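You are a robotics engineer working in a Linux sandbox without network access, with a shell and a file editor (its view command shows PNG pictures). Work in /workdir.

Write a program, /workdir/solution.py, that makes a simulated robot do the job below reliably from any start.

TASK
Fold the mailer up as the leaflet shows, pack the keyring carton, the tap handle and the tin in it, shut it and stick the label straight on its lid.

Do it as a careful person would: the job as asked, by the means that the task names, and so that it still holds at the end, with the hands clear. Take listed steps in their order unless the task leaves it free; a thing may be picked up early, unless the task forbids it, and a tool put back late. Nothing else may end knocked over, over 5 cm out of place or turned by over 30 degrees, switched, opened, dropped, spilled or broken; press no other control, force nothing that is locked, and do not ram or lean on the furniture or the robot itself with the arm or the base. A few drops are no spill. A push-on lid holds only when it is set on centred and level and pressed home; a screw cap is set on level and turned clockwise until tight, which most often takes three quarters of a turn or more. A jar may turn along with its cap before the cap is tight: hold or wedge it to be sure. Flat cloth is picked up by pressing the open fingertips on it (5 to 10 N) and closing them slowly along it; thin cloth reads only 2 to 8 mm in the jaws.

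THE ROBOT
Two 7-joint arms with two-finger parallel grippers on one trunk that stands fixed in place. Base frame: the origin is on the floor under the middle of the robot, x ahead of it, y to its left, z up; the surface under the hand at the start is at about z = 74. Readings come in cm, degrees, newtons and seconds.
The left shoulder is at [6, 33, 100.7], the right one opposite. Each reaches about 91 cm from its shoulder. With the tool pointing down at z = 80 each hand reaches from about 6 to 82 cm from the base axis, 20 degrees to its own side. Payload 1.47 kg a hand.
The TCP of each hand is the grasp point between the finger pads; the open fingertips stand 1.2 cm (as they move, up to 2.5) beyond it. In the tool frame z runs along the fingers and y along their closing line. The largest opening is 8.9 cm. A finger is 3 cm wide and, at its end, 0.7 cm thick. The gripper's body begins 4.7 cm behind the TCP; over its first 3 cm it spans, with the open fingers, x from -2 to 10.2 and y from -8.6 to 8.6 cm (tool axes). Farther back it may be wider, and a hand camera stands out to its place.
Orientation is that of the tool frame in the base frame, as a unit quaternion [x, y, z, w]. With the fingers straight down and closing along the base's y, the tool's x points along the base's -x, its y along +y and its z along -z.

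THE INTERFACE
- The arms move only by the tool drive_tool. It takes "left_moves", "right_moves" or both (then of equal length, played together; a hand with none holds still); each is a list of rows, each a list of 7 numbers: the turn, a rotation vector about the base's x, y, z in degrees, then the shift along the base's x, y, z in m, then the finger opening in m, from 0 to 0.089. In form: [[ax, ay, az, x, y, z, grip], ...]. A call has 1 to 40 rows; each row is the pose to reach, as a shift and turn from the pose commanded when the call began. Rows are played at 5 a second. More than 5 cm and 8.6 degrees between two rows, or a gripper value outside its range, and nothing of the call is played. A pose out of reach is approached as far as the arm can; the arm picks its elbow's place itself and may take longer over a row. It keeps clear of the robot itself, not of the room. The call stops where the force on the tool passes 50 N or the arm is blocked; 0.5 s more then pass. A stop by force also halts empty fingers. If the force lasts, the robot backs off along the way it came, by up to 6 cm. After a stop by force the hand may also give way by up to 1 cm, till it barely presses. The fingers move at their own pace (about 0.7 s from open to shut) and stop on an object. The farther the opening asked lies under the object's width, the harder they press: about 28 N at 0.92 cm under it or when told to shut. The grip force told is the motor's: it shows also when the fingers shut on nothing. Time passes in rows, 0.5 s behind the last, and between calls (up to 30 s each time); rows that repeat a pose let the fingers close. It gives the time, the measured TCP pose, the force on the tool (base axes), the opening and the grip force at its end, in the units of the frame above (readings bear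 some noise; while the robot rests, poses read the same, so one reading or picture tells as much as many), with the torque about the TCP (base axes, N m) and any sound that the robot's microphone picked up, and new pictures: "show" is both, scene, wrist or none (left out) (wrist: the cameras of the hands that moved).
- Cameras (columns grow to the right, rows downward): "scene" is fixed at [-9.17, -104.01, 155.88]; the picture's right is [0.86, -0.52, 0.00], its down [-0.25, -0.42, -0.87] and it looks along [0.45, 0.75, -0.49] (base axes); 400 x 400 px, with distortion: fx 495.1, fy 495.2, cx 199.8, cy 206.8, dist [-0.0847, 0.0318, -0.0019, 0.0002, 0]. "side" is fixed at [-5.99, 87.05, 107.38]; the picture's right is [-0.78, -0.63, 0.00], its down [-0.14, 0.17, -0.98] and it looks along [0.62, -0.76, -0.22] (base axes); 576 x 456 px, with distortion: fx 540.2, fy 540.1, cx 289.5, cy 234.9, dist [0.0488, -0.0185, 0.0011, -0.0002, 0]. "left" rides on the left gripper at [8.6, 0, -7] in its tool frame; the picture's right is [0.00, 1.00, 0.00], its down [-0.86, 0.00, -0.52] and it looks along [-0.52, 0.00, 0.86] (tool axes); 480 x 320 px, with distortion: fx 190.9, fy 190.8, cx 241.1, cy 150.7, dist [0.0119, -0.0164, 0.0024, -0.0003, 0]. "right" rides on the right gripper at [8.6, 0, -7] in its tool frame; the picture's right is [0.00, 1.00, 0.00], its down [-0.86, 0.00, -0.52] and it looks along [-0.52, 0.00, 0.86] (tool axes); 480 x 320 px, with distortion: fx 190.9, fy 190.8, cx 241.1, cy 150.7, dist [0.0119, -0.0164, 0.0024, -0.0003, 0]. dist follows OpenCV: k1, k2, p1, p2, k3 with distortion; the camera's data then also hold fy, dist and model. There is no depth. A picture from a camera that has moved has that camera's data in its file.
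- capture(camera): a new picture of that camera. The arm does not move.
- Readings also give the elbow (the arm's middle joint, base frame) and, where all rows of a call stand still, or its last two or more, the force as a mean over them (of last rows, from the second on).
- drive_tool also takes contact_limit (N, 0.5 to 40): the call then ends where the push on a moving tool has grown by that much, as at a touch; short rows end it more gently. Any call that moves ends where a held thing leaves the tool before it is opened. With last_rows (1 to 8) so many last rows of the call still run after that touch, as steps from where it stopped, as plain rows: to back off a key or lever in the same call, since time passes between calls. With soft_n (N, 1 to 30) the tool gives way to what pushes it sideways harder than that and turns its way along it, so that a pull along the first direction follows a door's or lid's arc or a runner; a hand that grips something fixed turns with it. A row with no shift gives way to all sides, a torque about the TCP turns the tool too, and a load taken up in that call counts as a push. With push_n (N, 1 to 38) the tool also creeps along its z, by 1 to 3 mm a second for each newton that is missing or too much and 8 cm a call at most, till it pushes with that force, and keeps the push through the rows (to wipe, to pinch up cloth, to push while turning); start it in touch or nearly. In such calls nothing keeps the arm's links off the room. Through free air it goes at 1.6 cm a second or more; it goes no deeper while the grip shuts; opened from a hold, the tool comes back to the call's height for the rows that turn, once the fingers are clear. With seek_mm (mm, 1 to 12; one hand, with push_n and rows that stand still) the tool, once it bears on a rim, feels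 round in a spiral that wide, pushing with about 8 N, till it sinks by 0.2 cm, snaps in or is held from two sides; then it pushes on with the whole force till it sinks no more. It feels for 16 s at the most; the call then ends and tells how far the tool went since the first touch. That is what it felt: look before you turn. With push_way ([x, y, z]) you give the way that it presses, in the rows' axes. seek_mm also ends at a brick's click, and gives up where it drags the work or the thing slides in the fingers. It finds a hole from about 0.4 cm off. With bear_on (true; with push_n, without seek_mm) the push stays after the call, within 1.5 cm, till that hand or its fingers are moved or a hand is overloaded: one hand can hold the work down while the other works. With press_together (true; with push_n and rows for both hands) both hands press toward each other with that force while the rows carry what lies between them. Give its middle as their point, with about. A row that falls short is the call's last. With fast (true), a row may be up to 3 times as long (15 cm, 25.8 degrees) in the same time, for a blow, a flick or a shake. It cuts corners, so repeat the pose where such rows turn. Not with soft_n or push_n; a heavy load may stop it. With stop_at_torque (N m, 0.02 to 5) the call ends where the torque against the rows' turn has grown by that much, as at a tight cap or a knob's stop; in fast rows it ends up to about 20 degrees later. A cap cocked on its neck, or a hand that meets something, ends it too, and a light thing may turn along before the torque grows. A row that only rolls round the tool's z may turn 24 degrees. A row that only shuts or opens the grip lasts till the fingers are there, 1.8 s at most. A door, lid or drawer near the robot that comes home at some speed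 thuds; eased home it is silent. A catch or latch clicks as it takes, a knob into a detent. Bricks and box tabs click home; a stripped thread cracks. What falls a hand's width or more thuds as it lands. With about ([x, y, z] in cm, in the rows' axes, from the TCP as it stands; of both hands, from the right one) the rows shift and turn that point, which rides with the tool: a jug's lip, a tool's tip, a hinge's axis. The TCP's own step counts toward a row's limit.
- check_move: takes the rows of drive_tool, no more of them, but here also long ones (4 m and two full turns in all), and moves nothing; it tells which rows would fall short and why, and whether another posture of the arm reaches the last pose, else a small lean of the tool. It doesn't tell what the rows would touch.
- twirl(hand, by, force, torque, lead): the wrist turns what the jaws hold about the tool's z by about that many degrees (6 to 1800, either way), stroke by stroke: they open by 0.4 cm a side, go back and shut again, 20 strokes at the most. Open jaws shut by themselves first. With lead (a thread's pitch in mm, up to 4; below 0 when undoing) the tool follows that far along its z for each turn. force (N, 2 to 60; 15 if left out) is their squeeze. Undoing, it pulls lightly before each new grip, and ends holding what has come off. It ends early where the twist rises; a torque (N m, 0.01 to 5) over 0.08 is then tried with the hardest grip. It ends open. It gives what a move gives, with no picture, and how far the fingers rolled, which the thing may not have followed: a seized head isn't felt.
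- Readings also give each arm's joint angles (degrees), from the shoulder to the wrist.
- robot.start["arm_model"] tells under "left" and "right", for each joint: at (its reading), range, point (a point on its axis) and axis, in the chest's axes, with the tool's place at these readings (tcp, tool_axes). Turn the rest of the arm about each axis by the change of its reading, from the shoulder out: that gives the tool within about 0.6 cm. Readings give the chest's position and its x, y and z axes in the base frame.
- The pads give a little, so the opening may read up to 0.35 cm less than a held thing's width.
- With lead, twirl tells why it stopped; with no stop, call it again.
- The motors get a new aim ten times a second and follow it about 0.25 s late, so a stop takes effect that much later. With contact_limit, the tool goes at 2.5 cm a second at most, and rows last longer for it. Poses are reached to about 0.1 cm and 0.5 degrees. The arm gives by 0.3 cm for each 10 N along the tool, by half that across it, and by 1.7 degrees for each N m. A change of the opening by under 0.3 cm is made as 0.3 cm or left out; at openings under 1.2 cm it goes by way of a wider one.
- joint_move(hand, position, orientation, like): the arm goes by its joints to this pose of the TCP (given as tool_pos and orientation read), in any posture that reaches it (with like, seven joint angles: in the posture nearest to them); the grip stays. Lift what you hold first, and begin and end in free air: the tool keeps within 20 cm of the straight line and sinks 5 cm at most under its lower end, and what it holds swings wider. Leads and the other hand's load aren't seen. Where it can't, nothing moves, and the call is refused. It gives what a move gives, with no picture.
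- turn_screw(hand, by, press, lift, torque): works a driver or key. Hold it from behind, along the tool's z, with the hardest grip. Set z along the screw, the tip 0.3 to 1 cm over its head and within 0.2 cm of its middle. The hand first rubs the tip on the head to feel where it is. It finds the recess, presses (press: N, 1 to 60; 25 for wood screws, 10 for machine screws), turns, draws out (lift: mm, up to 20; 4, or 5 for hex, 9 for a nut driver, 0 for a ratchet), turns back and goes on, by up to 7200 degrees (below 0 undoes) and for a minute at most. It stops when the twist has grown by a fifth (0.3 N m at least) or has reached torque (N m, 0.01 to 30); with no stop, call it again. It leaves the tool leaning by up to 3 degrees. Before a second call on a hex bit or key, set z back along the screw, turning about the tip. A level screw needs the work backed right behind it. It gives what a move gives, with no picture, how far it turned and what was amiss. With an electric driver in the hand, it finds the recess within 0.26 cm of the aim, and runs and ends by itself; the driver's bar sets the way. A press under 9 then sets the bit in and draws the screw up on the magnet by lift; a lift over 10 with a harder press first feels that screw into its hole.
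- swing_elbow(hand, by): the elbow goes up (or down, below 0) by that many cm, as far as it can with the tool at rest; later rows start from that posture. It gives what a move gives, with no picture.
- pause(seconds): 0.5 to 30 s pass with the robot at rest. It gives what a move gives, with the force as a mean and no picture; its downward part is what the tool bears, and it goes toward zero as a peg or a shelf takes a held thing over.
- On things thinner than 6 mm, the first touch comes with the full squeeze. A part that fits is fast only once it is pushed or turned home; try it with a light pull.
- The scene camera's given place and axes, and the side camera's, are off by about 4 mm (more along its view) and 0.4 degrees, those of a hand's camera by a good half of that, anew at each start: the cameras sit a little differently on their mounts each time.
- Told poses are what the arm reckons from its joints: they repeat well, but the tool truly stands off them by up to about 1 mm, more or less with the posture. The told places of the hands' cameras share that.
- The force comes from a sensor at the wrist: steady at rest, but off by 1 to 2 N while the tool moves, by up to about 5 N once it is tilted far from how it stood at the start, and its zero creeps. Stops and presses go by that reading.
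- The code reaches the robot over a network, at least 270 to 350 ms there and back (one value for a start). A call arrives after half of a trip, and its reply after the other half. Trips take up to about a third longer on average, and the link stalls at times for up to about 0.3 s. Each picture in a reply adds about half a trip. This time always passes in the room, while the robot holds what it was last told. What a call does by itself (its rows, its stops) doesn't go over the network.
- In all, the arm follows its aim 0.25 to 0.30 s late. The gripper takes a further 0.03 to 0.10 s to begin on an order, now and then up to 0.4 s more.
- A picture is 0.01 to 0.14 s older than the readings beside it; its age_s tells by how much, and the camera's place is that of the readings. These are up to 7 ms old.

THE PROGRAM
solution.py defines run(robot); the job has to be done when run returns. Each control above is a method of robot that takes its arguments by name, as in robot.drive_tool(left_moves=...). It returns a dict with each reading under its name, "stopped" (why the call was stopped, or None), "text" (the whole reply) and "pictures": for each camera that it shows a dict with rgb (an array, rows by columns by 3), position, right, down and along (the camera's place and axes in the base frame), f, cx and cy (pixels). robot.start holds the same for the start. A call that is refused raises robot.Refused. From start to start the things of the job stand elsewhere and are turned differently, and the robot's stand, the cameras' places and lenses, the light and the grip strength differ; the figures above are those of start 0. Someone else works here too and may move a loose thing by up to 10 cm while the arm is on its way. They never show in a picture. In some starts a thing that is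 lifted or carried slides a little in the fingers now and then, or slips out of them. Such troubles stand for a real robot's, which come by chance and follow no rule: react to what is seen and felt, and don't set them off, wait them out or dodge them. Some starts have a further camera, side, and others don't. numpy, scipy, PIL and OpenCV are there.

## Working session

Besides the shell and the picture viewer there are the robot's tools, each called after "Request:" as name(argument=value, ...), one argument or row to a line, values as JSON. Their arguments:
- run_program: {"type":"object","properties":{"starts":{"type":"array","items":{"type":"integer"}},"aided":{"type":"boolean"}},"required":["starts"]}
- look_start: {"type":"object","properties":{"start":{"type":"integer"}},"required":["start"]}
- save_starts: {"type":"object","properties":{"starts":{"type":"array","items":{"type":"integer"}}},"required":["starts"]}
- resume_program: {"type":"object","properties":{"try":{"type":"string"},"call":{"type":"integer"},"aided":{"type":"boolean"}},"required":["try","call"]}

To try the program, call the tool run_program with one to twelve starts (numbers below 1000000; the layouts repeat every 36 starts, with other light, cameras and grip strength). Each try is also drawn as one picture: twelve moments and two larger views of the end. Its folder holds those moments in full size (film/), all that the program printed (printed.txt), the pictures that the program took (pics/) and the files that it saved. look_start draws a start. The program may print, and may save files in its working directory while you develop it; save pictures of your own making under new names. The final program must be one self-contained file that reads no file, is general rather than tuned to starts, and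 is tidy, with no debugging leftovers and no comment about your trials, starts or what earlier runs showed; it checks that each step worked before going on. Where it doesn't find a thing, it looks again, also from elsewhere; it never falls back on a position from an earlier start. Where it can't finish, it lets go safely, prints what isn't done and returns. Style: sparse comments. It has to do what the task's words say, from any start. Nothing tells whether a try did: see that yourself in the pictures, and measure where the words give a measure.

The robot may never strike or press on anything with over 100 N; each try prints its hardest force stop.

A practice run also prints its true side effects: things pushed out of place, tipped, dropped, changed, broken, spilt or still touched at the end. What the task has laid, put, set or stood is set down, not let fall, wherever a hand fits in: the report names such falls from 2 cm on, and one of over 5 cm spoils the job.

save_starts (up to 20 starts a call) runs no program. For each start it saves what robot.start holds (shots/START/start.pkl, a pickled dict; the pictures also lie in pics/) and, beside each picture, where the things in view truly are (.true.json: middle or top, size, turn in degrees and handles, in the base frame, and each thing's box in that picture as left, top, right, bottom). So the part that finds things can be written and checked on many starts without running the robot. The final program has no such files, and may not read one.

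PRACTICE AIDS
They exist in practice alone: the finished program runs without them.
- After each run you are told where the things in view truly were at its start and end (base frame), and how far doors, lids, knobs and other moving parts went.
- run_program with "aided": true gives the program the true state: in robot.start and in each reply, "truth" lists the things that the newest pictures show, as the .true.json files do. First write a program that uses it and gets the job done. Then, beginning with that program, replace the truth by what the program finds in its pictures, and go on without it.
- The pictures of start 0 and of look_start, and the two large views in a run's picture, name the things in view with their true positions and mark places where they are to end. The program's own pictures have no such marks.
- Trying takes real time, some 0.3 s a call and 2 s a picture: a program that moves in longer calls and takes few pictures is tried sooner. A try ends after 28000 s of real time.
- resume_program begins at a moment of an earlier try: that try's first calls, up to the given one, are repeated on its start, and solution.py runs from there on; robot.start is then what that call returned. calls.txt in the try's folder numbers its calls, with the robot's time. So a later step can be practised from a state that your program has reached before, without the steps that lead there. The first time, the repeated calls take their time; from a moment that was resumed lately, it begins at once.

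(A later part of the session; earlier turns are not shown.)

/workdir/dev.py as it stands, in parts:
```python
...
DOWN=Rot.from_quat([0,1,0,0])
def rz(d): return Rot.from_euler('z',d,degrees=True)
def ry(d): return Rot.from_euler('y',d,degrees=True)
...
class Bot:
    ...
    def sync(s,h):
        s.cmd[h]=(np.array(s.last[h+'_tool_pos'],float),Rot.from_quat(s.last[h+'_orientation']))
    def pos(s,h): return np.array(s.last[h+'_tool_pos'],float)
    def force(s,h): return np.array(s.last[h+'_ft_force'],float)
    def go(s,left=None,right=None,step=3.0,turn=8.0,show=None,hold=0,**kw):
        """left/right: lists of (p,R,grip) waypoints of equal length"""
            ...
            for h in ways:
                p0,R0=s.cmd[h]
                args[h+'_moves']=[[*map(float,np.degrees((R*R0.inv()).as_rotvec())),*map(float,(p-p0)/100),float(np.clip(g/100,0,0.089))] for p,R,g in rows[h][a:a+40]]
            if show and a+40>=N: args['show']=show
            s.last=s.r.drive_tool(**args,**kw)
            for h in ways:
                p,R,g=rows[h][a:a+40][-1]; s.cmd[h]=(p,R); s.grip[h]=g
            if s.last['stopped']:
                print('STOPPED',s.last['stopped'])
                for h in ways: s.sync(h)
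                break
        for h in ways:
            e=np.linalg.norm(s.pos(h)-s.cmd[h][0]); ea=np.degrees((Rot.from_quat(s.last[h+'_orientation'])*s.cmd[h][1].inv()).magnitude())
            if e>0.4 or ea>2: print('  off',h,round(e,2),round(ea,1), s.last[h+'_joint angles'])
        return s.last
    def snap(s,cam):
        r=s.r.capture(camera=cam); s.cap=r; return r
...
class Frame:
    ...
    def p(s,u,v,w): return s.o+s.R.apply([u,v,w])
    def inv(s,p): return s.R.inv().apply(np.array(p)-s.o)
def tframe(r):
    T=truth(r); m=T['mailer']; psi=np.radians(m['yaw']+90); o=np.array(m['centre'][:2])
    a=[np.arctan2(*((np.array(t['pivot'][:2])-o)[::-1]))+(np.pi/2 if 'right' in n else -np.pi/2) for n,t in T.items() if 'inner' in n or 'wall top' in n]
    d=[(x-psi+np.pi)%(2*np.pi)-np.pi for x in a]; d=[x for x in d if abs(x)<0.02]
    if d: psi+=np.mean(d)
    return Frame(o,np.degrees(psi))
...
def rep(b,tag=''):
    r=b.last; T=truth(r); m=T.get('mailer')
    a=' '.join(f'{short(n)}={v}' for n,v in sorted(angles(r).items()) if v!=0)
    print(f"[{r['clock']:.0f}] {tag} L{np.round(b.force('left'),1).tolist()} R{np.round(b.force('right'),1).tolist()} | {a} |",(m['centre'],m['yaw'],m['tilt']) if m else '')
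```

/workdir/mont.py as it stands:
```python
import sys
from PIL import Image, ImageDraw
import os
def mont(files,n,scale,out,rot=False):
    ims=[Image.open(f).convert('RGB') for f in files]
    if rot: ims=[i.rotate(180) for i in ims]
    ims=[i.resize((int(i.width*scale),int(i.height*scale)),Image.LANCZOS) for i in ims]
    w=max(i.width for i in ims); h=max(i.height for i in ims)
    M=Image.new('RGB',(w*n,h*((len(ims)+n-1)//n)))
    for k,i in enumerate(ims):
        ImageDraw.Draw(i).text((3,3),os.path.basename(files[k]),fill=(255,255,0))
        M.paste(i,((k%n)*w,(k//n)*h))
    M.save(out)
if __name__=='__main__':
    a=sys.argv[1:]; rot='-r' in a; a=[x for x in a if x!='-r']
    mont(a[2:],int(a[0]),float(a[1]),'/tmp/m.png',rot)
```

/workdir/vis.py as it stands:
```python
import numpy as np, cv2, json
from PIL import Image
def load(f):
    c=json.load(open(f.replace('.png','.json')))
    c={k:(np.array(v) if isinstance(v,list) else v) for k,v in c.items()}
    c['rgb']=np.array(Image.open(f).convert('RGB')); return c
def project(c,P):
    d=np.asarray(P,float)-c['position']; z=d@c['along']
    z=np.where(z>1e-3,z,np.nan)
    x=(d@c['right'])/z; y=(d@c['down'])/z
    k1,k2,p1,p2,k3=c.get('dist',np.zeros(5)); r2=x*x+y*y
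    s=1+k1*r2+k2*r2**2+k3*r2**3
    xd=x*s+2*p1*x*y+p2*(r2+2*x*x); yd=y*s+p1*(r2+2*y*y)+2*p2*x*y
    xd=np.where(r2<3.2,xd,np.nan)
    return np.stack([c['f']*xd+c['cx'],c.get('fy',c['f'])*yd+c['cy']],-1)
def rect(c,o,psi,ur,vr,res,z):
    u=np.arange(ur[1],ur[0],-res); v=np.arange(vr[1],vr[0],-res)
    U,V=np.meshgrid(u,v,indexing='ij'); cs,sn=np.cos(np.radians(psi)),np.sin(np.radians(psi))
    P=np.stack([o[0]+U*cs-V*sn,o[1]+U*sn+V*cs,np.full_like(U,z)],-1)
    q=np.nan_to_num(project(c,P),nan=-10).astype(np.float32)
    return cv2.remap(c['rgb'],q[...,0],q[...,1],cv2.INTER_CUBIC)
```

Request:
run_program(
  starts=[25],
  aided=true,
)

```text
start 25: the program ran to its end; ended at 35 s after 16 calls; force stops 0; side effects: so box is still touched; picture: runs/005_start25/film.png
truly, at the start (base frame, cm): mailer middle [54.2, -6.9, 74.1], turned -83.0 degrees; keyring carton middle [58.1, 32.5, 74.8], turned 125.0 degrees; mailer inside top [54.6, -6.8, 74.3], turned -83.0 degrees; tap handle middle [36.6, 16.6, 74.9], turned 168.0 degrees; tin middle [63.0, 15.9, 74.9], turned -27.0 degrees; label middle [43.0, -44.5, 81.6], turned -59.0 degrees; mailer right front ear middle [47.3, -19.1, 74.1], turned to -0.0 degrees (shut 90.0, open 0.0); mailer front wall middle [45.7, -7.9, 74.1], turned to 0.0 degrees (shut 90.0, open 0.0); mailer left inner wall middle [51.6, 13.1, 74.1], turned to -0.0 degrees (shut 90.0, open 0.0); mailer right outer wall middle [55.8, -19.5, 74.1], turned to -0.0 degrees (shut 90.0, open 0.0); mailer left wall top middle [52.1, 9.5, 74.1], turned to -0.0 degrees (shut 90.0, open 0.0); mailer right wall top middle [56.2, -23.2, 74.1], turned to -0.0 degrees (shut 90.0, open 0.0); mailer left front ear middle [44.4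, 3.3, 74.1], turned to -0.0 degrees (shut 90.0, open 0.0); mailer left outer wall middle [52.6, 5.8, 74.1], turned to -0.0 degrees (shut 90.0, open 0.0); mailer right inner wall middle [56.7, -26.8, 74.1], turned to -0.0 degrees (shut 90.0, open 0.0); label feeder middle [48.3, -41.3, 77.7], turned -59.0 degrees
truly, at the end (base frame, cm): mailer middle [54.4, -7.0, 74.1], turned -83.0 degrees; keyring carton middle [58.1, 32.5, 74.8], turned 125.0 degrees; mailer inside top [54.8, -6.9, 74.3], turned -83.0 degrees; tap handle middle [36.6, 16.6, 74.9], turned 168.0 degrees; tin middle [63.0, 15.9, 74.9], turned -27.0 degrees; mailer back wall middle [62.9, -5.9, 74.1], turned to 0.0 degrees (shut 90.0, open 0.0); mailer front wall middle [45.9, -8.1, 74.2], turned to -0.0 degrees (shut 90.0, open 0.0); mailer right front ear middle [47.4, -19.2, 74.2], turned to 0.0 degrees (shut 90.0, open 0.0); mailer right back ear middle [64.1, -17.1, 74.2], turned to 0.0 degrees (shut 90.0, open 0.0); mailer left back ear middle [61.3, 5.2, 74.2], turned to 0.0 degrees (shut 90.0, open 0.0); mailer right outer wall middle [56.0, -19.6, 74.2], turned to 0.1 degrees (shut 90.0, open 0.0); mailer left outer wall middle [52.8, 5.7, 74.2], turned to 0.0 degrees (shut 90.0, open 0.0); mailer lid middle [71.2, -4.9, 74.2], turned to -0.0 degrees (shut 90.0, open 0.0); mailer left front ear middle [44.6, 3.1, 74.2], turned to 0.0 degrees (shut 90.0, open 0.0); mailer right wall top middle [56.4, -23.3, 74.2], turned to -0.0 degrees (shut 90.0, open 0.0); mailer left wall top middle [52.3, 9.4, 74.2], turned to -0.0 degrees (shut 90.0, open 0.0)
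truly, parts that move: mailer right front ear turns from 90 (shut) to 0 (open) degrees: -0 at the start, -0 to -0 on the way, 0 at the end; mailer front wall turns from 90 (shut) to 0 (open) degrees: 0 at the start, 0 to 0 on the way, -0 at the end; mailer left inner wall turns from 90 (shut) to 0 (open) degrees: -0 at the start, -0 to -0 on the way, -0 at the end; mailer right outer wall turns from 90 (shut) to 0 (open) degrees: -0 at the start, -0 to 0.1 on the way, 0.1 at the end; mailer left wall top turns from 90 (shut) to 0 (open) degrees: -0 at the start, -0 to -0 on the way, -0 at the end; mailer right wall top turns from 90 (shut) to 0 (open) degrees: -0 at the start, -0 to -0 on the way, -0 at the end; mailer left front ear turns from 90 (shut) to 0 (open) degrees: -0 at the start, -0 to -0 on the way, 0 at the end; mailer left outer wall turns from 90 (shut) to 0 (open) degrees: -0 at the start, -0 to -0 on the way, 0 at the end
[8] above L[0.0, -0.2, 0.2] R[0.0, 0.2, -0.4] |  | ([54.2, -6.9, 74.1], -83.0, 0)
STOPPED stopped in row 9 (right hand): the force on the tool changed by as much as was asked; the commanded pose now lies on the row's line, as far along as the tool got
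[-13.51011159  -2.47600176   2.47      ]
[11] table L[-0.1, 0.0, -0.1] R[0.1, -0.2, 0.4] |  | ([54.2, -6.9, 74.1], -83.0, 0)
STOPPED stopped in row 5 (left hand): the force on the tool changed by as much as was asked; the commanded pose now lies on the row's line, as far along as the tool got
[ 3.33654003e+00 -7.78749319e-04  1.83000000e+00]
[12] base L[-0.2, -0.1, 0.4] R[0.0, -0.2, 0.4] |  | ([54.2, -6.9, 74.1], -83.0, 0)
[15] pressed L[-3.9, 2.4, 14.9] R[0.0, -0.2, 0.1] |  | ([54.3, -7.0, 74.1], -83.0, 0)
[ 3.48500512 -0.18094012  1.75      ]
[17] hover L[-3.9, 2.3, 14.9] R[0.2, -0.3, 0.4] |  | ([54.3, -7.0, 74.1], -83.0, 0)
STOPPED stopped in row 14 (right hand): the force on the tool changed by as much as was asked; the commanded pose now lies on the row's line, as far along as the tool got
[-12.3193548   -2.46608949   2.69      ]
[20] edge L[-3.7, 2.3, 15.0] R[0.3, 0.1, 2.7] |  | ([54.3, -7.0, 74.1], -83.0, 0)
[22] lift 0 L[-3.2, 2.3, 14.9] R[-2.6, -0.2, 6.5] |  | ([54.3, -7.0, 74.1], -83.0, 0)
[24] lift 3 L[-3.4, 2.4, 14.9] R[-0.4, 0.2, 1.1] |  | ([54.3, -7.0, 74.1], -83.0, 0)
[26] lift 6 L[-3.4, 2.1, 15.1] R[0.0, -0.1, 0.2] |  | ([54.3, -7.0, 74.1], -83.0, 0)
[28] lift 10 L[-3.1, 2.2, 14.9] R[0.0, 0.1, -0.1] |  | ([54.3, -7.0, 74.1], -83.0, 0)
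[30] lift 15 L[-3.2, 2.3, 15.1] R[0.0, 0.1, 0.2] |  | ([54.4, -7.0, 74.1], -83.0, 0)
[32] lift 20 L[-3.0, 2.0, 14.8] R[0.1, 0.1, -0.2] |  | ([54.4, -7.0, 74.1], -83.0, 0)
[34] lift 30 L[-3.2, 2.4, 14.9] R[0.2, -0.1, -0.1] |  | ([54.4, -7.0, 74.1], -83.0, 0)
```

```bash
cd /workdir; sed -i "s/print('STOPPED',s.last\['stopped'\])/if 'as much as was asked' not in s.last['stopped']: print('STOPPED',s.last['stopped'])/" dev.py
cat > solution.py <<'E'
import sys; sys.path.insert(0,'/workdir')
from dev import *
def run(robot):
    b=Bot(robot); F=tframe(robot.start)
    def tip(u,v,w,R,g=0,L=2.5):
        R=F.R*R
        return (F.p(u,v,w)-R.apply([0,0,L]),R,g)
    # fingertip support function
    for g,L in ((0,2.5),(3,2.3),(6,1.9),(8.9,1.2)):
        b.go(right=tip(-18,-12,0.8,DOWN,g,L),hold=3)
        b.go(right=tip(-18,-12,-0.5,DOWN,g,L),step=0.08,contact_limit=2)
        print('g',g,b.last['right_opening'],np.round(F.inv(b.pos('right')),2),b.force('right'))
        b.go(right=tip(-18,-12,2,DOWN,g,L))
    for nm,rr,angs in (('x',rx,(10,20,30,45)),('y',ry,(-10,-20,-30,-45))):
        for a in angs:
            R=rr(a)*DOWN
            b.go(right=tip(-18,-12,3,R),hold=2)
            b.go(right=tip(-18,-12,1.6,R))
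            b.go(right=tip(-18,-12,-0.5,R),step=0.08,contact_limit=2)
            print(nm,a,np.round(F.inv(b.pos('right')),2),b.force('right'))
            b.go(right=tip(-18,-12,3,R))
    # pictures of the right fingers
    b.go(right=([45,-12,90],DOWN,2),left=([45,20,100],DOWN,8.9))
    b.go(right=([50,0,90],DOWN,2),left=([42,5,90],rz(-30)*ry(-59)*DOWN,8.9),show='wrist')
    b.go(right=([50,0,90],rz(-30)*DOWN,2),show='wrist'); b.snap('left')
    b.go(right=([50,0,90],rz(-120)*DOWN,2)); b.snap('left')
E
```

```text
(no output)
```

Request:
run_program(
  starts=[25],
)

```text
start 25: the program crashed; ended at 0 s after 0 calls; force stops 0; side effects: none; picture: runs/006_start25/film.png
truly, at the start (base frame, cm): mailer middle [54.2, -6.9, 74.1], turned -83.0 degrees; keyring carton middle [58.1, 32.5, 74.8], turned 125.0 degrees; mailer inside top [54.6, -6.8, 74.3], turned -83.0 degrees; tap handle middle [36.6, 16.6, 74.9], turned 168.0 degrees; tin middle [63.0, 15.9, 74.9], turned -27.0 degrees; label middle [43.0, -44.5, 81.6], turned -59.0 degrees; mailer right front ear middle [47.3, -19.1, 74.1], turned to -0.0 degrees (shut 90.0, open 0.0); mailer front wall middle [45.7, -7.9, 74.1], turned to 0.0 degrees (shut 90.0, open 0.0); mailer left inner wall middle [51.6, 13.1, 74.1], turned to -0.0 degrees (shut 90.0, open 0.0); mailer right outer wall middle [55.8, -19.5, 74.1], turned to -0.0 degrees (shut 90.0, open 0.0); mailer left wall top middle [52.1, 9.5, 74.1], turned to -0.0 degrees (shut 90.0, open 0.0); mailer right wall top middle [56.2, -23.2, 74.1], turned to -0.0 degrees (shut 90.0, open 0.0); mailer left front ear middle [44.4, 3.3, 74.1], turned to -0.0 degrees (shut 90.0, open 0.0); mailer left outer wall middle [52.6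, 5.8, 74.1], turned to -0.0 degrees (shut 90.0, open 0.0); mailer right inner wall middle [56.7, -26.8, 74.1], turned to -0.0 degrees (shut 90.0, open 0.0); label feeder middle [48.3, -41.3, 77.7], turned -59.0 degrees
truly, at the end (base frame, cm): mailer middle [54.2, -6.9, 74.1], turned -83.0 degrees; keyring carton middle [58.1, 32.5, 74.8], turned 125.0 degrees; mailer inside top [54.6, -6.8, 74.3], turned -83.0 degrees; tap handle middle [36.6, 16.6, 74.9], turned 168.0 degrees; tin middle [63.0, 15.9, 74.9], turned -27.0 degrees; label middle [43.0, -44.5, 81.6], turned -59.0 degrees; mailer right front ear middle [47.3, -19.1, 74.1], turned to -0.0 degrees (shut 90.0, open 0.0); mailer front wall middle [45.7, -7.9, 74.1], turned to 0.0 degrees (shut 90.0, open 0.0); mailer left inner wall middle [51.6, 13.1, 74.1], turned to -0.0 degrees (shut 90.0, open 0.0); mailer right outer wall middle [55.8, -19.5, 74.1], turned to -0.0 degrees (shut 90.0, open 0.0); mailer left wall top middle [52.1, 9.5, 74.1], turned to -0.0 degrees (shut 90.0, open 0.0); mailer right wall top middle [56.2, -23.2, 74.1], turned to -0.0 degrees (shut 90.0, open 0.0); mailer left front ear middle [44.4, 3.3, 74.1], turned to -0.0 degrees (shut 90.0, open 0.0); mailer left outer wall middle [52.6, 5.8, 74.1], turned to -0.0 degrees (shut 90.0, open 0.0); mailer right inner wall middle [56.7, -26.8, 74.1], turned to -0.0 degrees (shut 90.0, open 0.0); label feeder middle [48.3, -41.3, 77.7], turned -59.0 degrees
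truly, parts that move: mailer right front ear turns from 90 (shut) to 0 (open) degrees: -0 at the start, -0 to -0 on the way, -0 at the end; mailer front wall turns from 90 (shut) to 0 (open) degrees: 0 at the start, 0 to 0 on the way, 0 at the end; mailer left inner wall turns from 90 (shut) to 0 (open) degrees: -0 at the start, -0 to -0 on the way, -0 at the end; mailer right outer wall turns from 90 (shut) to 0 (open) degrees: -0 at the start, -0 to -0 on the way, -0 at the end; mailer left wall top turns from 90 (shut) to 0 (open) degrees: -0 at the start, -0 to -0 on the way, -0 at the end; mailer right wall top turns from 90 (shut) to 0 (open) degrees: -0 at the start, -0 to -0 on the way, -0 at the end; mailer left front ear turns from 90 (shut) to 0 (open) degrees: -0 at the start, -0 to -0 on the way, -0 at the end; mailer left outer wall turns from 90 (shut) to 0 (open) degrees: -0 at the start, -0 to -0 on the way, -0 at the end
Traceback (most recent call last):
  File "solution.py", line 4, in run
    b=Bot(robot); F=tframe(robot.start)
                    ~~~~~~^^^^^^^^^^^^^
  File "/workdir/dev.py", line 69, in tframe
    T=truth(r); m=T['mailer']; psi=np.radians(m['yaw']+90); o=np.array(m['centre'][:2])
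                  ~^^^^^^^^^^
KeyError: 'mailer'
```

Request:
run_program(
  starts=[25],
  aided=true,
)

```text
start 25: the program ran to its end; ended at 106 s after 50 calls; force stops 0; side effects: none; picture: runs/007_start25/film.png
truly, at the start (base frame, cm): mailer middle [54.2, -6.9, 74.1], turned -83.0 degrees; keyring carton middle [58.1, 32.5, 74.8], turned 125.0 degrees; mailer inside top [54.6, -6.8, 74.3], turned -83.0 degrees; tap handle middle [36.6, 16.6, 74.9], turned 168.0 degrees; tin middle [63.0, 15.9, 74.9], turned -27.0 degrees; label middle [43.0, -44.5, 81.6], turned -59.0 degrees; mailer right front ear middle [47.3, -19.1, 74.1], turned to -0.0 degrees (shut 90.0, open 0.0); mailer front wall middle [45.7, -7.9, 74.1], turned to 0.0 degrees (shut 90.0, open 0.0); mailer left inner wall middle [51.6, 13.1, 74.1], turned to -0.0 degrees (shut 90.0, open 0.0); mailer right outer wall middle [55.8, -19.5, 74.1], turned to -0.0 degrees (shut 90.0, open 0.0); mailer left wall top middle [52.1, 9.5, 74.1], turned to -0.0 degrees (shut 90.0, open 0.0); mailer right wall top middle [56.2, -23.2, 74.1], turned to -0.0 degrees (shut 90.0, open 0.0); mailer left front ear middle [44.4, 3.3, 74.1], turned to -0.0 degrees (shut 90.0, open 0.0); mailer left outer wall middle [52.6, 5.8, 74.1], turned to -0.0 degrees (shut 90.0, open 0.0); mailer right inner wall middle [56.7, -26.8, 74.1], turned to -0.0 degrees (shut 90.0, open 0.0); label feeder middle [48.3, -41.3, 77.7], turned -59.0 degrees
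truly, at the end (base frame, cm): mailer middle [54.2, -6.9, 74.1], turned -83.0 degrees; keyring carton middle [58.1, 32.5, 74.8], turned 125.0 degrees; mailer inside top [54.6, -6.8, 74.3], turned -83.0 degrees; tap handle middle [36.6, 16.6, 74.9], turned 168.0 degrees; tin middle [63.0, 15.9, 74.9], turned -27.0 degrees; label middle [43.0, -44.5, 81.6], turned -59.0 degrees; mailer left front ear middle [44.4, 3.3, 74.1], turned to -0.0 degrees (shut 90.0, open 0.0); mailer left outer wall middle [52.6, 5.8, 74.1], turned to -0.0 degrees (shut 90.0, open 0.0); mailer front wall middle [45.7, -7.9, 74.1], turned to 0.0 degrees (shut 90.0, open 0.0); mailer left wall top middle [52.1, 9.5, 74.1], turned to -0.0 degrees (shut 90.0, open 0.0); mailer left back ear middle [61.1, 5.4, 74.1], turned to 0.0 degrees (shut 90.0, open 0.0); mailer left inner wall middle [51.6, 13.1, 74.1], turned to -0.0 degrees (shut 90.0, open 0.0); mailer back wall middle [62.7, -5.8, 74.1], turned to -0.0 degrees (shut 90.0, open 0.0); mailer right front ear middle [47.3, -19.1, 74.1], turned to -0.0 degrees (shut 90.0, open 0.0); mailer right outer wall middle [55.8, -19.5, 74.1], turned to -0.0 degrees (shut 90.0, open 0.0); mailer left lid wing middle [69.6, 5.9, 74.1], turned to 0.0 degrees (shut 90.0, open 0.0)
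truly, parts that move: mailer right front ear turns from 90 (shut) to 0 (open) degrees: -0 at the start, -0 to -0 on the way, -0 at the end; mailer front wall turns from 90 (shut) to 0 (open) degrees: 0 at the start, 0 to 0 on the way, 0 at the end; mailer left inner wall turns from 90 (shut) to 0 (open) degrees: -0 at the start, -0 to -0 on the way, -0 at the end; mailer right outer wall turns from 90 (shut) to 0 (open) degrees: -0 at the start, -0 to -0 on the way, -0 at the end; mailer left wall top turns from 90 (shut) to 0 (open) degrees: -0 at the start, -0 to -0 on the way, -0 at the end; mailer right wall top turns from 90 (shut) to 0 (open) degrees: -0 at the start, -0 to -0 on the way, -0 at the end; mailer left front ear turns from 90 (shut) to 0 (open) degrees: -0 at the start, -0 to -0 on the way, -0 at the end; mailer left outer wall turns from 90 (shut) to 0 (open) degrees: -0 at the start, -0 to -0 on the way, -0 at the end
g 0 0.0 [-17.96 -12.     2.4 ] [-0.1 -0.8  2.8]
g 3 3.0 [-18.05 -12.02   2.49] [ 0.4 -0.1  0.2]
g 6 6.0 [-17.99 -11.94   2.1 ] [0.4 0.2 0.2]
g 8.9 8.88 [-17.93 -12.     1.22] [ 0.1 -0.1  0.5]
x 10 [-18.09 -12.46   2.44] [0.4 0.8 1.1]
x 20 [-17.97 -12.86   2.42] [0.8 0.6 1.4]
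x 30 [-18.02 -13.27   2.34] [0.4 1.  2.1]
x 45 [-18.01 -13.76   2.09] [0.4 1.8 2.5]
y -10 [-18.39 -12.     2.65] [ 0.1 -0.2 -0.2]
y -20 [-18.89 -12.02   2.79] [ 0.1 -0.9 -0.2]
y -30 [-19.24 -12.     2.87] [ 0.3 -1.3 -0.3]
y -45 [-19.77 -11.91   2.76] [ 0.1 -1.7 -0.8]
```

```bash
cd /workdir; d=$(ls -d runs/* | tail -1); python3 mont.py 3 1.3 $(ls $d/pics/*left.png | tail -3)
```

```text
(no output)
```

View /tmp/m.png

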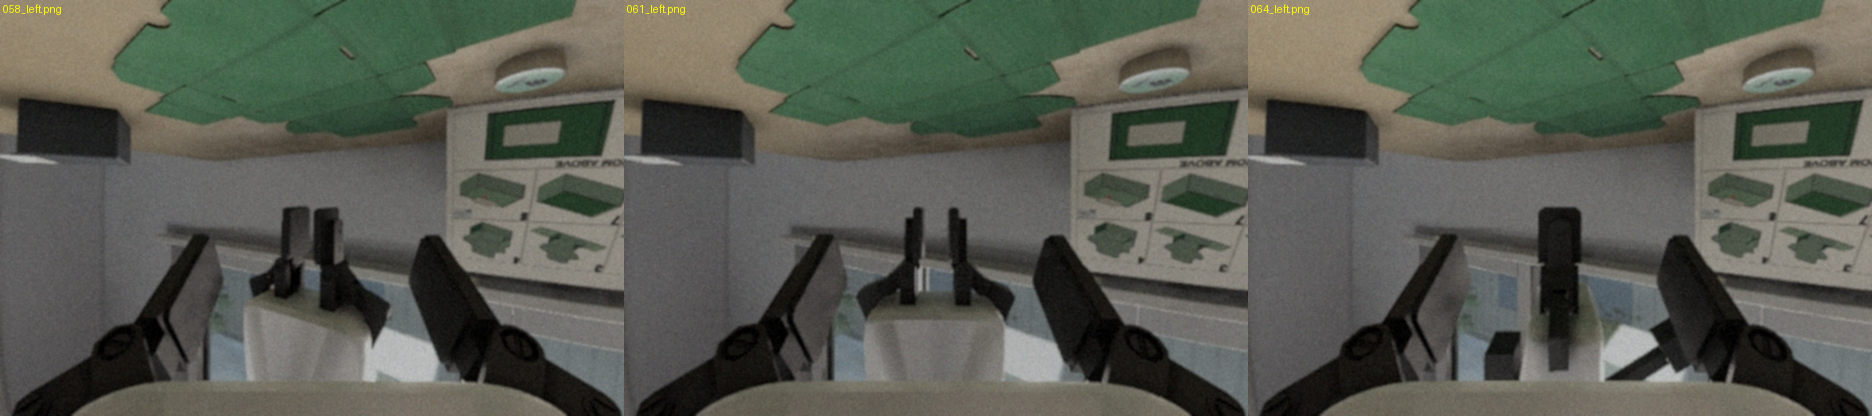

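```bash
cd /workdir; python3 - <<'E'
from vis import *
ims=[]
for k,(a,b) in (('061',('y',0)),('064',('x',0))):
    c=load(f'runs/007_start25/pics/{k}_left.png')
    # plane through right TCP (50,0,90), normal along viewing dir
    d=np.array([np.cos(np.radians(-30)),np.sin(np.radians(-30)),0]); e=np.array([-d[1],d[0],0])
    s=np.arange(-12,12,0.03); t=np.arange(18,-4,-0.03); T,S=np.meshgrid(t,s,indexing='ij')
    P=np.array([50,0,90])+S[...,None]*e+T[...,None]*np.array([0,0,1])
    q=np.nan_to_num(project(c,P),nan=-10).astype(np.float32)
    im=cv2.remap(c['rgb'],q[...,0],q[...,1],cv2.INTER_CUBIC); im=(255*(im/255.)**0.55).astype(np.uint8)
    for v in range(-12,12):
        for w in range(-4,18): cv2.circle(im,(int((v+12)/.03),int((18-w)/.03)),2 if v and w else 3,(255,0,0) if v and w else (0,255,0),-1)
    ims.append(im)
Image.fromarray(np.hstack(ims)).save('/tmp/m.png')
E
```

```text
(no output)
```

View /tmp/m.png

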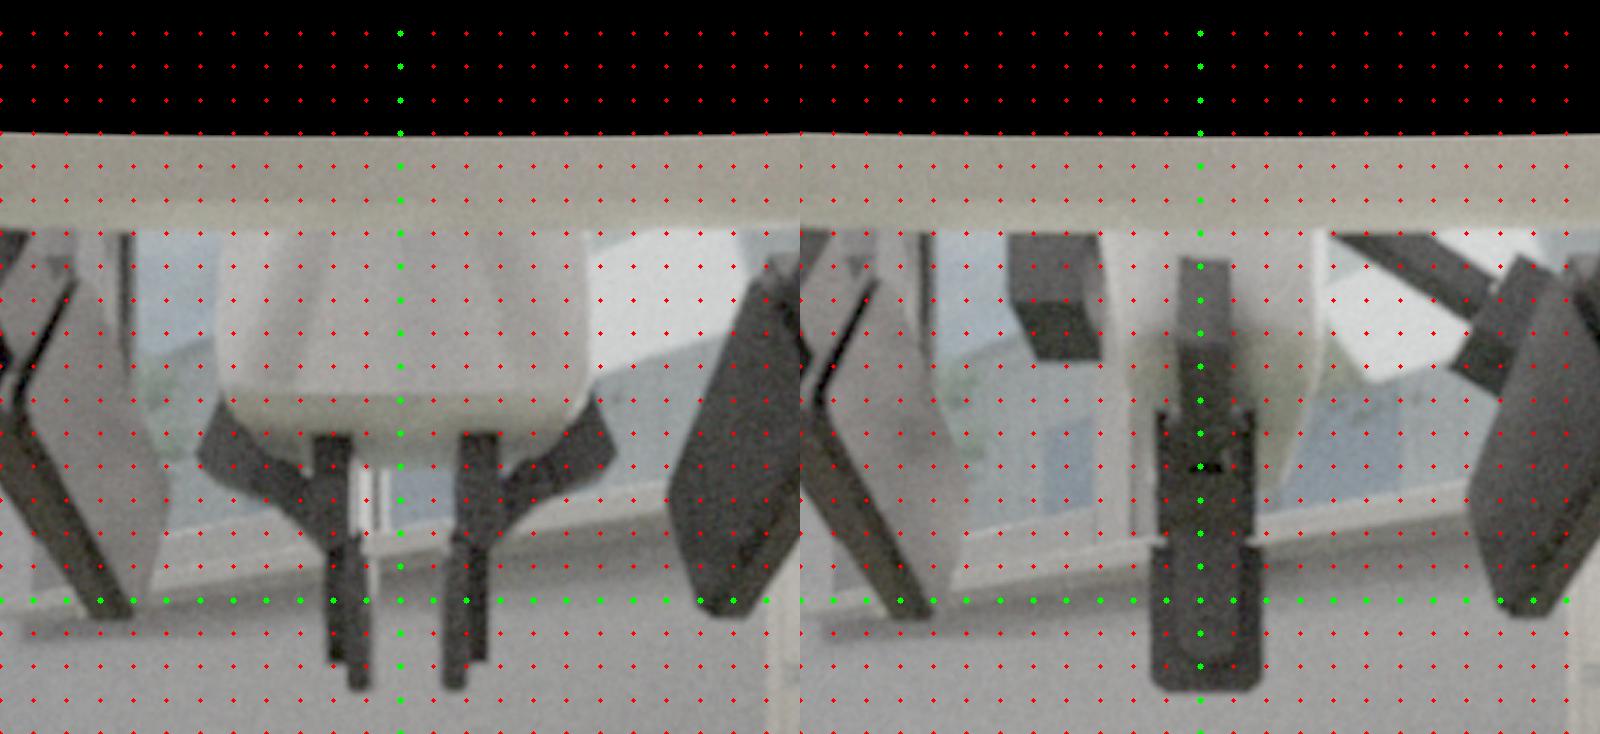

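```bash
cd /workdir
cat > solution.py <<'E'
import sys; sys.path.insert(0,'/workdir')
from dev import *
def run(robot):
    b=Bot(robot); F=tframe(robot.start)
    def tip(u,v,w,R,g=0,L=2.45,x=0):
        R=F.R*R
        return (F.p(u,v,w)-R.apply([x,0,L]),R,g)
    RL=ry(-25)*rz(180)*DOWN; RL=ry(25)*rz(180)*DOWN; RR=DOWN
    b.go(left=[(None,rz(90)*DOWN,None),tip(3,0,12,RL,8.9,1.2)],right=[tip(-15,-20,25,RR),tip(-15,-10,12,RR)],hold=2)
    b.go(left=tip(3,0,1.5,RL,8.9,1.2),right=tip(-13,-2.5,0.6,RR,x=-1.5)); rep(b,'above')
    b.go(right=tip(-13,-2.5,-1,RR,x=-1.5),step=0.1,contact_limit=2); print(F.inv(b.pos('right'))); rep(b,'table')
    z0=F.inv(b.pos('right'))[2]-2.45+0.04
    b.go(left=tip(3,0,-1,RL,8.9,1.2),step=0.3,contact_limit=3)
    b.go(left=(None,None,None),hold=8,push_n=15,push_way=[0,0,-1],bear_on=True); rep(b,'pressed')
    b.go(right=tip(-13,-2.5,z0,RR,x=-1.5),hold=2); rep(b,'hover')
    b.go(right=tip(-11.0,-2.5,z0,RR,x=-1.5),step=0.1,contact_limit=4,show='wrist'); print(F.inv(b.pos('right'))); rep(b,'edge')
    u0=F.inv(b.pos('right'))[0]+1.5
    def arc(a,pre=0.08): return tip(u0+pre+6.85*(1-np.cos(np.radians(a))),-2.5,z0+6.85*np.sin(np.radians(a)),RR,x=-1.5)
    for a in (0,3,6,10,15,20,30):
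        b.go(right=arc(a),step=0.2,hold=2); rep(b,f'lift {a}')
    b.snap('side')
    b.go(right=tip(-14,-2.5,3.5,RR,x=-1.5),hold=2); rep(b,'released')
    robot.pause(seconds=10); b.go(right=(None,None,None)); rep(b,'later')
E
```

```text
(no output)
```

Request:
run_program(
  starts=[25],
  aided=true,
)

```text
start 25: the program ran to its end; ended at 49 s after 18 calls; force stops 0; side effects: so box is still touched; picture: runs/008_start25/film.png
truly, at the start (base frame, cm): mailer middle [54.2, -6.9, 74.1], turned -83.0 degrees; keyring carton middle [58.1, 32.5, 74.8], turned 125.0 degrees; mailer inside top [54.6, -6.8, 74.3], turned -83.0 degrees; tap handle middle [36.6, 16.6, 74.9], turned 168.0 degrees; tin middle [63.0, 15.9, 74.9], turned -27.0 degrees; label middle [43.0, -44.5, 81.6], turned -59.0 degrees; mailer right front ear middle [47.3, -19.1, 74.1], turned to -0.0 degrees (shut 90.0, open 0.0); mailer front wall middle [45.7, -7.9, 74.1], turned to 0.0 degrees (shut 90.0, open 0.0); mailer left inner wall middle [51.6, 13.1, 74.1], turned to -0.0 degrees (shut 90.0, open 0.0); mailer right outer wall middle [55.8, -19.5, 74.1], turned to -0.0 degrees (shut 90.0, open 0.0); mailer left wall top middle [52.1, 9.5, 74.1], turned to -0.0 degrees (shut 90.0, open 0.0); mailer right wall top middle [56.2, -23.2, 74.1], turned to -0.0 degrees (shut 90.0, open 0.0); mailer left front ear middle [44.4, 3.3, 74.1], turned to -0.0 degrees (shut 90.0, open 0.0); mailer left outer wall middle [52.6, 5.8, 74.1], turned to -0.0 degrees (shut 90.0, open 0.0); mailer right inner wall middle [56.7, -26.8, 74.1], turned to -0.0 degrees (shut 90.0, open 0.0); label feeder middle [48.3, -41.3, 77.7], turned -59.0 degrees
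truly, at the end (base frame, cm): mailer middle [54.4, -7.1, 74.1], turned -83.0 degrees; keyring carton middle [58.1, 32.5, 74.8], turned 125.0 degrees; mailer inside top [54.8, -7.0, 74.3], turned -83.0 degrees; tap handle middle [36.6, 16.6, 74.9], turned 168.0 degrees; tin middle [63.0, 15.9, 74.9], turned -27.0 degrees; mailer back wall middle [62.9, -6.0, 74.1], turned to 0.0 degrees (shut 90.0, open 0.0); mailer front wall middle [46.0, -8.2, 74.2], turned to 1.1 degrees (shut 90.0, open 0.0); mailer left back ear middle [61.3, 5.2, 74.2], turned to 0.0 degrees (shut 90.0, open 0.0); mailer left outer wall middle [52.8, 5.6, 74.2], turned to 0.0 degrees (shut 90.0, open 0.0); mailer right front ear middle [47.6, -19.3, 74.2], turned to 0.0 degrees (shut 90.0, open 0.0); mailer left front ear middle [44.7, 3.0, 74.2], turned to 0.0 degrees (shut 90.0, open 0.0); mailer left wall top middle [52.3, 9.3, 74.2], turned to -0.0 degrees (shut 90.0, open 0.0); mailer lid middle [71.3, -4.9, 74.2], turned to -0.0 degrees (shut 90.0, open 0.0); mailer right back ear middle [64.2, -17.2, 74.2], turned to 0.0 degrees (shut 90.0, open 0.0); mailer right outer wall middle [56.1, -19.7, 74.2], turned to 0.0 degrees (shut 90.0, open 0.0); mailer left lid wing middle [69.8, 5.7, 74.2], turned to 0.0 degrees (shut 90.0, open 0.0)
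truly, parts that move: mailer right front ear turns from 90 (shut) to 0 (open) degrees: -0 at the start, -0 to -0 on the way, 0 at the end; mailer front wall turns from 90 (shut) to 0 (open) degrees: 0 at the start, 0 to 1.1 on the way, 1.1 at the end; mailer left inner wall turns from 90 (shut) to 0 (open) degrees: -0 at the start, -0 to -0 on the way, -0 at the end; mailer right outer wall turns from 90 (shut) to 0 (open) degrees: -0 at the start, -0 to 0.1 on the way, 0 at the end; mailer left wall top turns from 90 (shut) to 0 (open) degrees: -0 at the start, -0 to -0 on the way, -0 at the end; mailer right wall top turns from 90 (shut) to 0 (open) degrees: -0 at the start, -0 to -0 on the way, -0 at the end; mailer left front ear turns from 90 (shut) to 0 (open) degrees: -0 at the start, -0 to -0 on the way, 0 at the end; mailer left outer wall turns from 90 (shut) to 0 (open) degrees: -0 at the start, -0 to -0 on the way, 0 at the end
  off left 2.69 7.6 [34.2, 70.6, -20.1, 19.6, 31.8, 110.8, 29.7]
  off left 2.66 7.7 [39.1, 66.6, -19.1, 44.9, 29.7, 91.5, 22.7]
[8] above L[-0.1, 0.2, 0.3] R[0.2, 0.3, -0.2] |  | ([54.2, -6.9, 74.1], -83.0, 0)
[-14.49254499  -2.51239723   2.42      ]
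[10] table L[-0.5, 0.1, -0.4] R[-0.1, -0.1, 0.0] |  | ([54.2, -6.9, 74.1], -83.0, 0)
[16] pressed L[-3.3, 3.6, 14.6] R[-0.1, -0.2, -0.2] |  | ([54.3, -7.0, 74.1], -83.0, 0)
[17] hover L[-3.5, 3.6, 14.6] R[-0.2, 0.1, -0.1] |  | ([54.3, -7.0, 74.1], -83.0, 0)
[-13.29548267  -2.45288415   2.43      ]
[21] edge L[-1.8, 3.5, 13.7] R[0.0, 0.1, -0.1] |  | ([54.4, -7.0, 74.1], -83.0, 0)
[23] lift 0 L[-1.8, 3.5, 14.0] R[-1.3, 0.0, -0.6] |  | ([54.4, -7.0, 74.1], -83.0, 0)
[25] lift 3 L[-1.7, 3.4, 13.5] R[0.0, 0.0, -0.4] | FW=1 | ([54.4, -7.0, 74.1], -83.0, 0)
[27] lift 6 L[-1.7, 3.1, 13.9] R[0.1, -0.1, 0.1] | FW=1 | ([54.4, -7.0, 74.1], -83.0, 0)
[28] lift 10 L[-1.5, 3.6, 13.6] R[0.1, 0.0, -0.3] | FW=1 | ([54.4, -7.0, 74.1], -83.0, 0)
[30] lift 15 L[-1.7, 3.3, 13.8] R[-0.2, -0.1, -0.3] | FW=1 | ([54.4, -7.0, 74.1], -83.0, 0)
[32] lift 20 L[-1.4, 3.4, 13.5] R[0.2, 0.0, -0.2] | FW=1 | ([54.4, -7.0, 74.1], -83.0, 0)
[35] lift 30 L[-1.6, 3.2, 13.3] R[0.1, 0.2, -0.1] | FW=1 | ([54.4, -7.1, 74.1], -83.0, 0)
[37] released L[-3.3, 3.2, 15.8] R[0.1, 0.1, -0.1] | FW=1 | ([54.4, -7.1, 74.1], -83.0, 0)
[49] later L[-1.8, 3.4, 15.0] R[0.1, -0.1, -0.1] | FW=1 | ([54.4, -7.1, 74.1], -83.0, 0)
```

```bash
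cd /workdir; cat > solution.py <<'E'
import sys; sys.path.insert(0,'/workdir')
from dev import *
def run(robot):
    b=Bot(robot); F=tframe(robot.start)
    def tip(u,v,w,R,g=0,L=2.45,x=0):
        R=F.R*R
        return (F.p(u,v,w)-R.apply([x,0,L]),R,g)
    RL=ry(12)*rz(180)*DOWN; RR=DOWN
    b.go(left=[(None,rz(90)*DOWN,None),tip(3,0,12,RL,8.9,1.2)],right=[tip(-15,-20,25,RR),tip(-15,-10,12,RR)],hold=2)
    b.go(left=tip(3,0,1.0,RL,8.9,1.2),right=tip(-13,-2.5,0.6,RR,x=-1.5)); rep(b,'above')
    b.go(right=tip(-13,-2.5,-1,RR,x=-1.5),step=0.1,contact_limit=2); print(F.inv(b.pos('right'))); rep(b,'table')
    z0=F.inv(b.pos('right'))[2]-2.45+0.04
    b.go(left=(None,None,None),hold=12,push_n=20,push_way=[0,0,-1],bear_on=True); rep(b,'pressed')
    b.go(right=tip(-12.2,-2.5,z0,RR,x=-1.5),hold=2); rep(b,'hover')
    way=F.R.apply([1,0,0]).tolist()
    b.go(right=(None,None,None),hold=6,push_n=6,push_way=way,show='wrist'); print(F.inv(b.pos('right'))); rep(b,'edge')
    for k in range(7):
        b.sync('right'); p=b.cmd['right'][0]
        b.go(right=(p+[0,0,0.3 if k<3 else 0.6],None,None),step=0.1,push_n=6,push_way=way); print(F.inv(b.pos('right')).round(2),end=''); rep(b,f'lift {k}')
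    b.snap('side')
    b.sync('right')
    b.go(right=tip(-14,-2.5,3.5,RR,x=-1.5),hold=2); rep(b,'released')
    robot.pause(seconds=10); b.go(right=(None,None,None)); rep(b,'later')
E
```

```text
(no output)
```

Request:
run_program(
  starts=[25],
  aided=true,
)

```text
start 25: the program ran to its end; ended at 46 s after 17 calls; force stops 0; side effects: so box is still touched; picture: runs/009_start25/film.png
truly, at the start (base frame, cm): mailer middle [54.2, -6.9, 74.1], turned -83.0 degrees; keyring carton middle [58.1, 32.5, 74.8], turned 125.0 degrees; mailer inside top [54.6, -6.8, 74.3], turned -83.0 degrees; tap handle middle [36.6, 16.6, 74.9], turned 168.0 degrees; tin middle [63.0, 15.9, 74.9], turned -27.0 degrees; label middle [43.0, -44.5, 81.6], turned -59.0 degrees; mailer right front ear middle [47.3, -19.1, 74.1], turned to -0.0 degrees (shut 90.0, open 0.0); mailer front wall middle [45.7, -7.9, 74.1], turned to 0.0 degrees (shut 90.0, open 0.0); mailer left inner wall middle [51.6, 13.1, 74.1], turned to -0.0 degrees (shut 90.0, open 0.0); mailer right outer wall middle [55.8, -19.5, 74.1], turned to -0.0 degrees (shut 90.0, open 0.0); mailer left wall top middle [52.1, 9.5, 74.1], turned to -0.0 degrees (shut 90.0, open 0.0); mailer right wall top middle [56.2, -23.2, 74.1], turned to -0.0 degrees (shut 90.0, open 0.0); mailer left front ear middle [44.4, 3.3, 74.1], turned to -0.0 degrees (shut 90.0, open 0.0); mailer left outer wall middle [52.6, 5.8, 74.1], turned to -0.0 degrees (shut 90.0, open 0.0); mailer right inner wall middle [56.7, -26.8, 74.1], turned to -0.0 degrees (shut 90.0, open 0.0); label feeder middle [48.3, -41.3, 77.7], turned -59.0 degrees
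truly, at the end (base frame, cm): mailer middle [54.7, -7.1, 74.1], turned -83.0 degrees; keyring carton middle [58.1, 32.5, 74.8], turned 125.0 degrees; mailer inside top [55.1, -7.0, 74.3], turned -83.0 degrees; tap handle middle [36.6, 16.6, 74.9], turned 168.0 degrees; tin middle [63.0, 15.9, 74.9], turned -27.0 degrees; mailer back wall middle [63.2, -6.0, 74.1], turned to 0.0 degrees (shut 90.0, open 0.0); mailer front wall middle [46.2, -8.1, 74.2], turned to 0.3 degrees (shut 90.0, open 0.0); mailer right back ear middle [64.4, -17.2, 74.2], turned to 0.0 degrees (shut 90.0, open 0.0); mailer left back ear middle [61.6, 5.2, 74.2], turned to 0.1 degrees (shut 90.0, open 0.0); mailer right front ear middle [47.7, -19.3, 74.2], turned to -0.0 degrees (shut 90.0, open 0.0); mailer right outer wall middle [56.3, -19.7, 74.2], turned to 0.3 degrees (shut 90.0, open 0.0); mailer left outer wall middle [53.1, 5.6, 74.2], turned to 0.4 degrees (shut 90.0, open 0.0); mailer lid middle [71.5, -4.9, 74.2], turned to 0.1 degrees (shut 90.0, open 0.0); mailer left front ear middle [44.9, 3.1, 74.2], turned to -0.0 degrees (shut 90.0, open 0.0); mailer right wall top middle [56.7, -23.4, 74.2], turned to -0.0 degrees (shut 90.0, open 0.0); mailer left wall top middle [52.6, 9.3, 74.2], turned to -0.0 degrees (shut 90.0, open 0.0)
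truly, parts that move: mailer right front ear turns from 90 (shut) to 0 (open) degrees: -0 at the start, -0 to -0 on the way, -0 at the end; mailer front wall turns from 90 (shut) to 0 (open) degrees: 0 at the start, 0 to 5.1 on the way, 0.3 at the end; mailer left inner wall turns from 90 (shut) to 0 (open) degrees: -0 at the start, -0 to -0 on the way, -0 at the end; mailer right outer wall turns from 90 (shut) to 0 (open) degrees: -0 at the start, -0 to 0.5 on the way, 0.3 at the end; mailer left wall top turns from 90 (shut) to 0 (open) degrees: -0 at the start, -0 to -0 on the way, -0 at the end; mailer right wall top turns from 90 (shut) to 0 (open) degrees: -0 at the start, -0 to -0 on the way, -0 at the end; mailer left front ear turns from 90 (shut) to 0 (open) degrees: -0 at the start, -0 to -0 on the way, -0 at the end; mailer left outer wall turns from 90 (shut) to 0 (open) degrees: -0 at the start, -0 to 0.6 on the way, 0.4 at the end
[8] above L[0.2, -0.2, 0.4] R[0.3, 0.3, -0.3] |  | ([54.2, -6.9, 74.1], -83.0, 0)
[-14.52718122  -2.46767217   2.43      ]
[11] table L[-0.4, 0.1, 0.0] R[-0.3, -0.4, 0.4] |  | ([54.2, -6.9, 74.1], -83.0, 0)
  off left 0.62 1.0 [47.2, 60.7, -22.2, 61.0, 28.2, 71.6, 30.3]
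[14] pressed L[-6.6, 3.7, 20.2] R[0.0, -0.2, -0.1] |  | ([54.4, -7.0, 74.1], -83.0, 0)
[16] hover L[-6.5, 3.9, 20.0] R[0.2, -0.1, -0.2] |  | ([54.4, -7.0, 74.1], -83.0, 0)
  off right 0.6 0.5 [152.8, -24.7, -124.1, 137.7, -38.1, 33.9, -128.5]
[-13.10086274  -2.50786672   2.4       ]
[18] edge L[-3.1, 2.7, 18.4] R[-5.6, -1.7, 2.7] |  | ([54.5, -7.0, 74.1], -83.0, 0)
[-13.06  -2.53   2.57][20] lift 0 L[-1.9, 2.1, 19.0] R[-5.3, -1.9, -0.5] | FW=1 | ([54.6, -7.0, 74.2], -83.0, 0)
[-13.04  -2.54   2.81][21] lift 1 L[-1.6, 2.4, 19.2] R[-5.5, -1.8, -0.5] | FW=2 | ([54.6, -7.0, 74.2], -83.0, 0)
[-12.99  -2.56   3.14][23] lift 2 L[-0.7, 1.7, 19.1] R[-5.9, -1.4, -1.1] | BW=1 FW=3 | ([54.6, -7.0, 74.3], -83.0, 1)
[-12.93  -2.53   3.74][25] lift 3 L[-0.2, 1.8, 18.8] R[-5.7, -2.2, -0.5] | BW=3 FW=4 | ([54.7, -7.0, 74.4], -83.0, 3)
[-12.86  -2.53   4.33][27] lift 4 L[-0.4, 2.0, 18.9] R[-5.7, -2.1, -0.6] | BW=5 FW=5 LOW=1 | ([54.7, -7.0, 74.6], -83.0, 5)
  off right 0.67 0.7 [147.1, -21.9, -117.4, 136.7, -33.1, 37.2, -132.3]
[-12.23  -2.56   5.15][29] lift 5 L[-0.8, 2.3, 18.8] R[0.2, 0.3, 0.1] |  | ([54.7, -7.0, 74.1], -83.0, 0)
  off right 1.49 0.0 [147.9, -23.6, -118.1, 133.6, -33.7, 39.4, -132.8]
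[-10.74  -2.52   5.79][31] lift 6 L[-1.8, 2.8, 20.2] R[0.2, -0.2, 0.0] |  | ([54.7, -7.0, 74.1], -83.0, 0)
[33] released L[-1.1, 2.8, 19.4] R[0.2, 0.4, 0.1] |  | ([54.7, -7.0, 74.1], -83.0, 0)
[45] later L[-1.3, 2.4, 18.9] R[0.1, 0.5, 0.4] |  | ([54.7, -7.1, 74.1], -83.0, 0)
```

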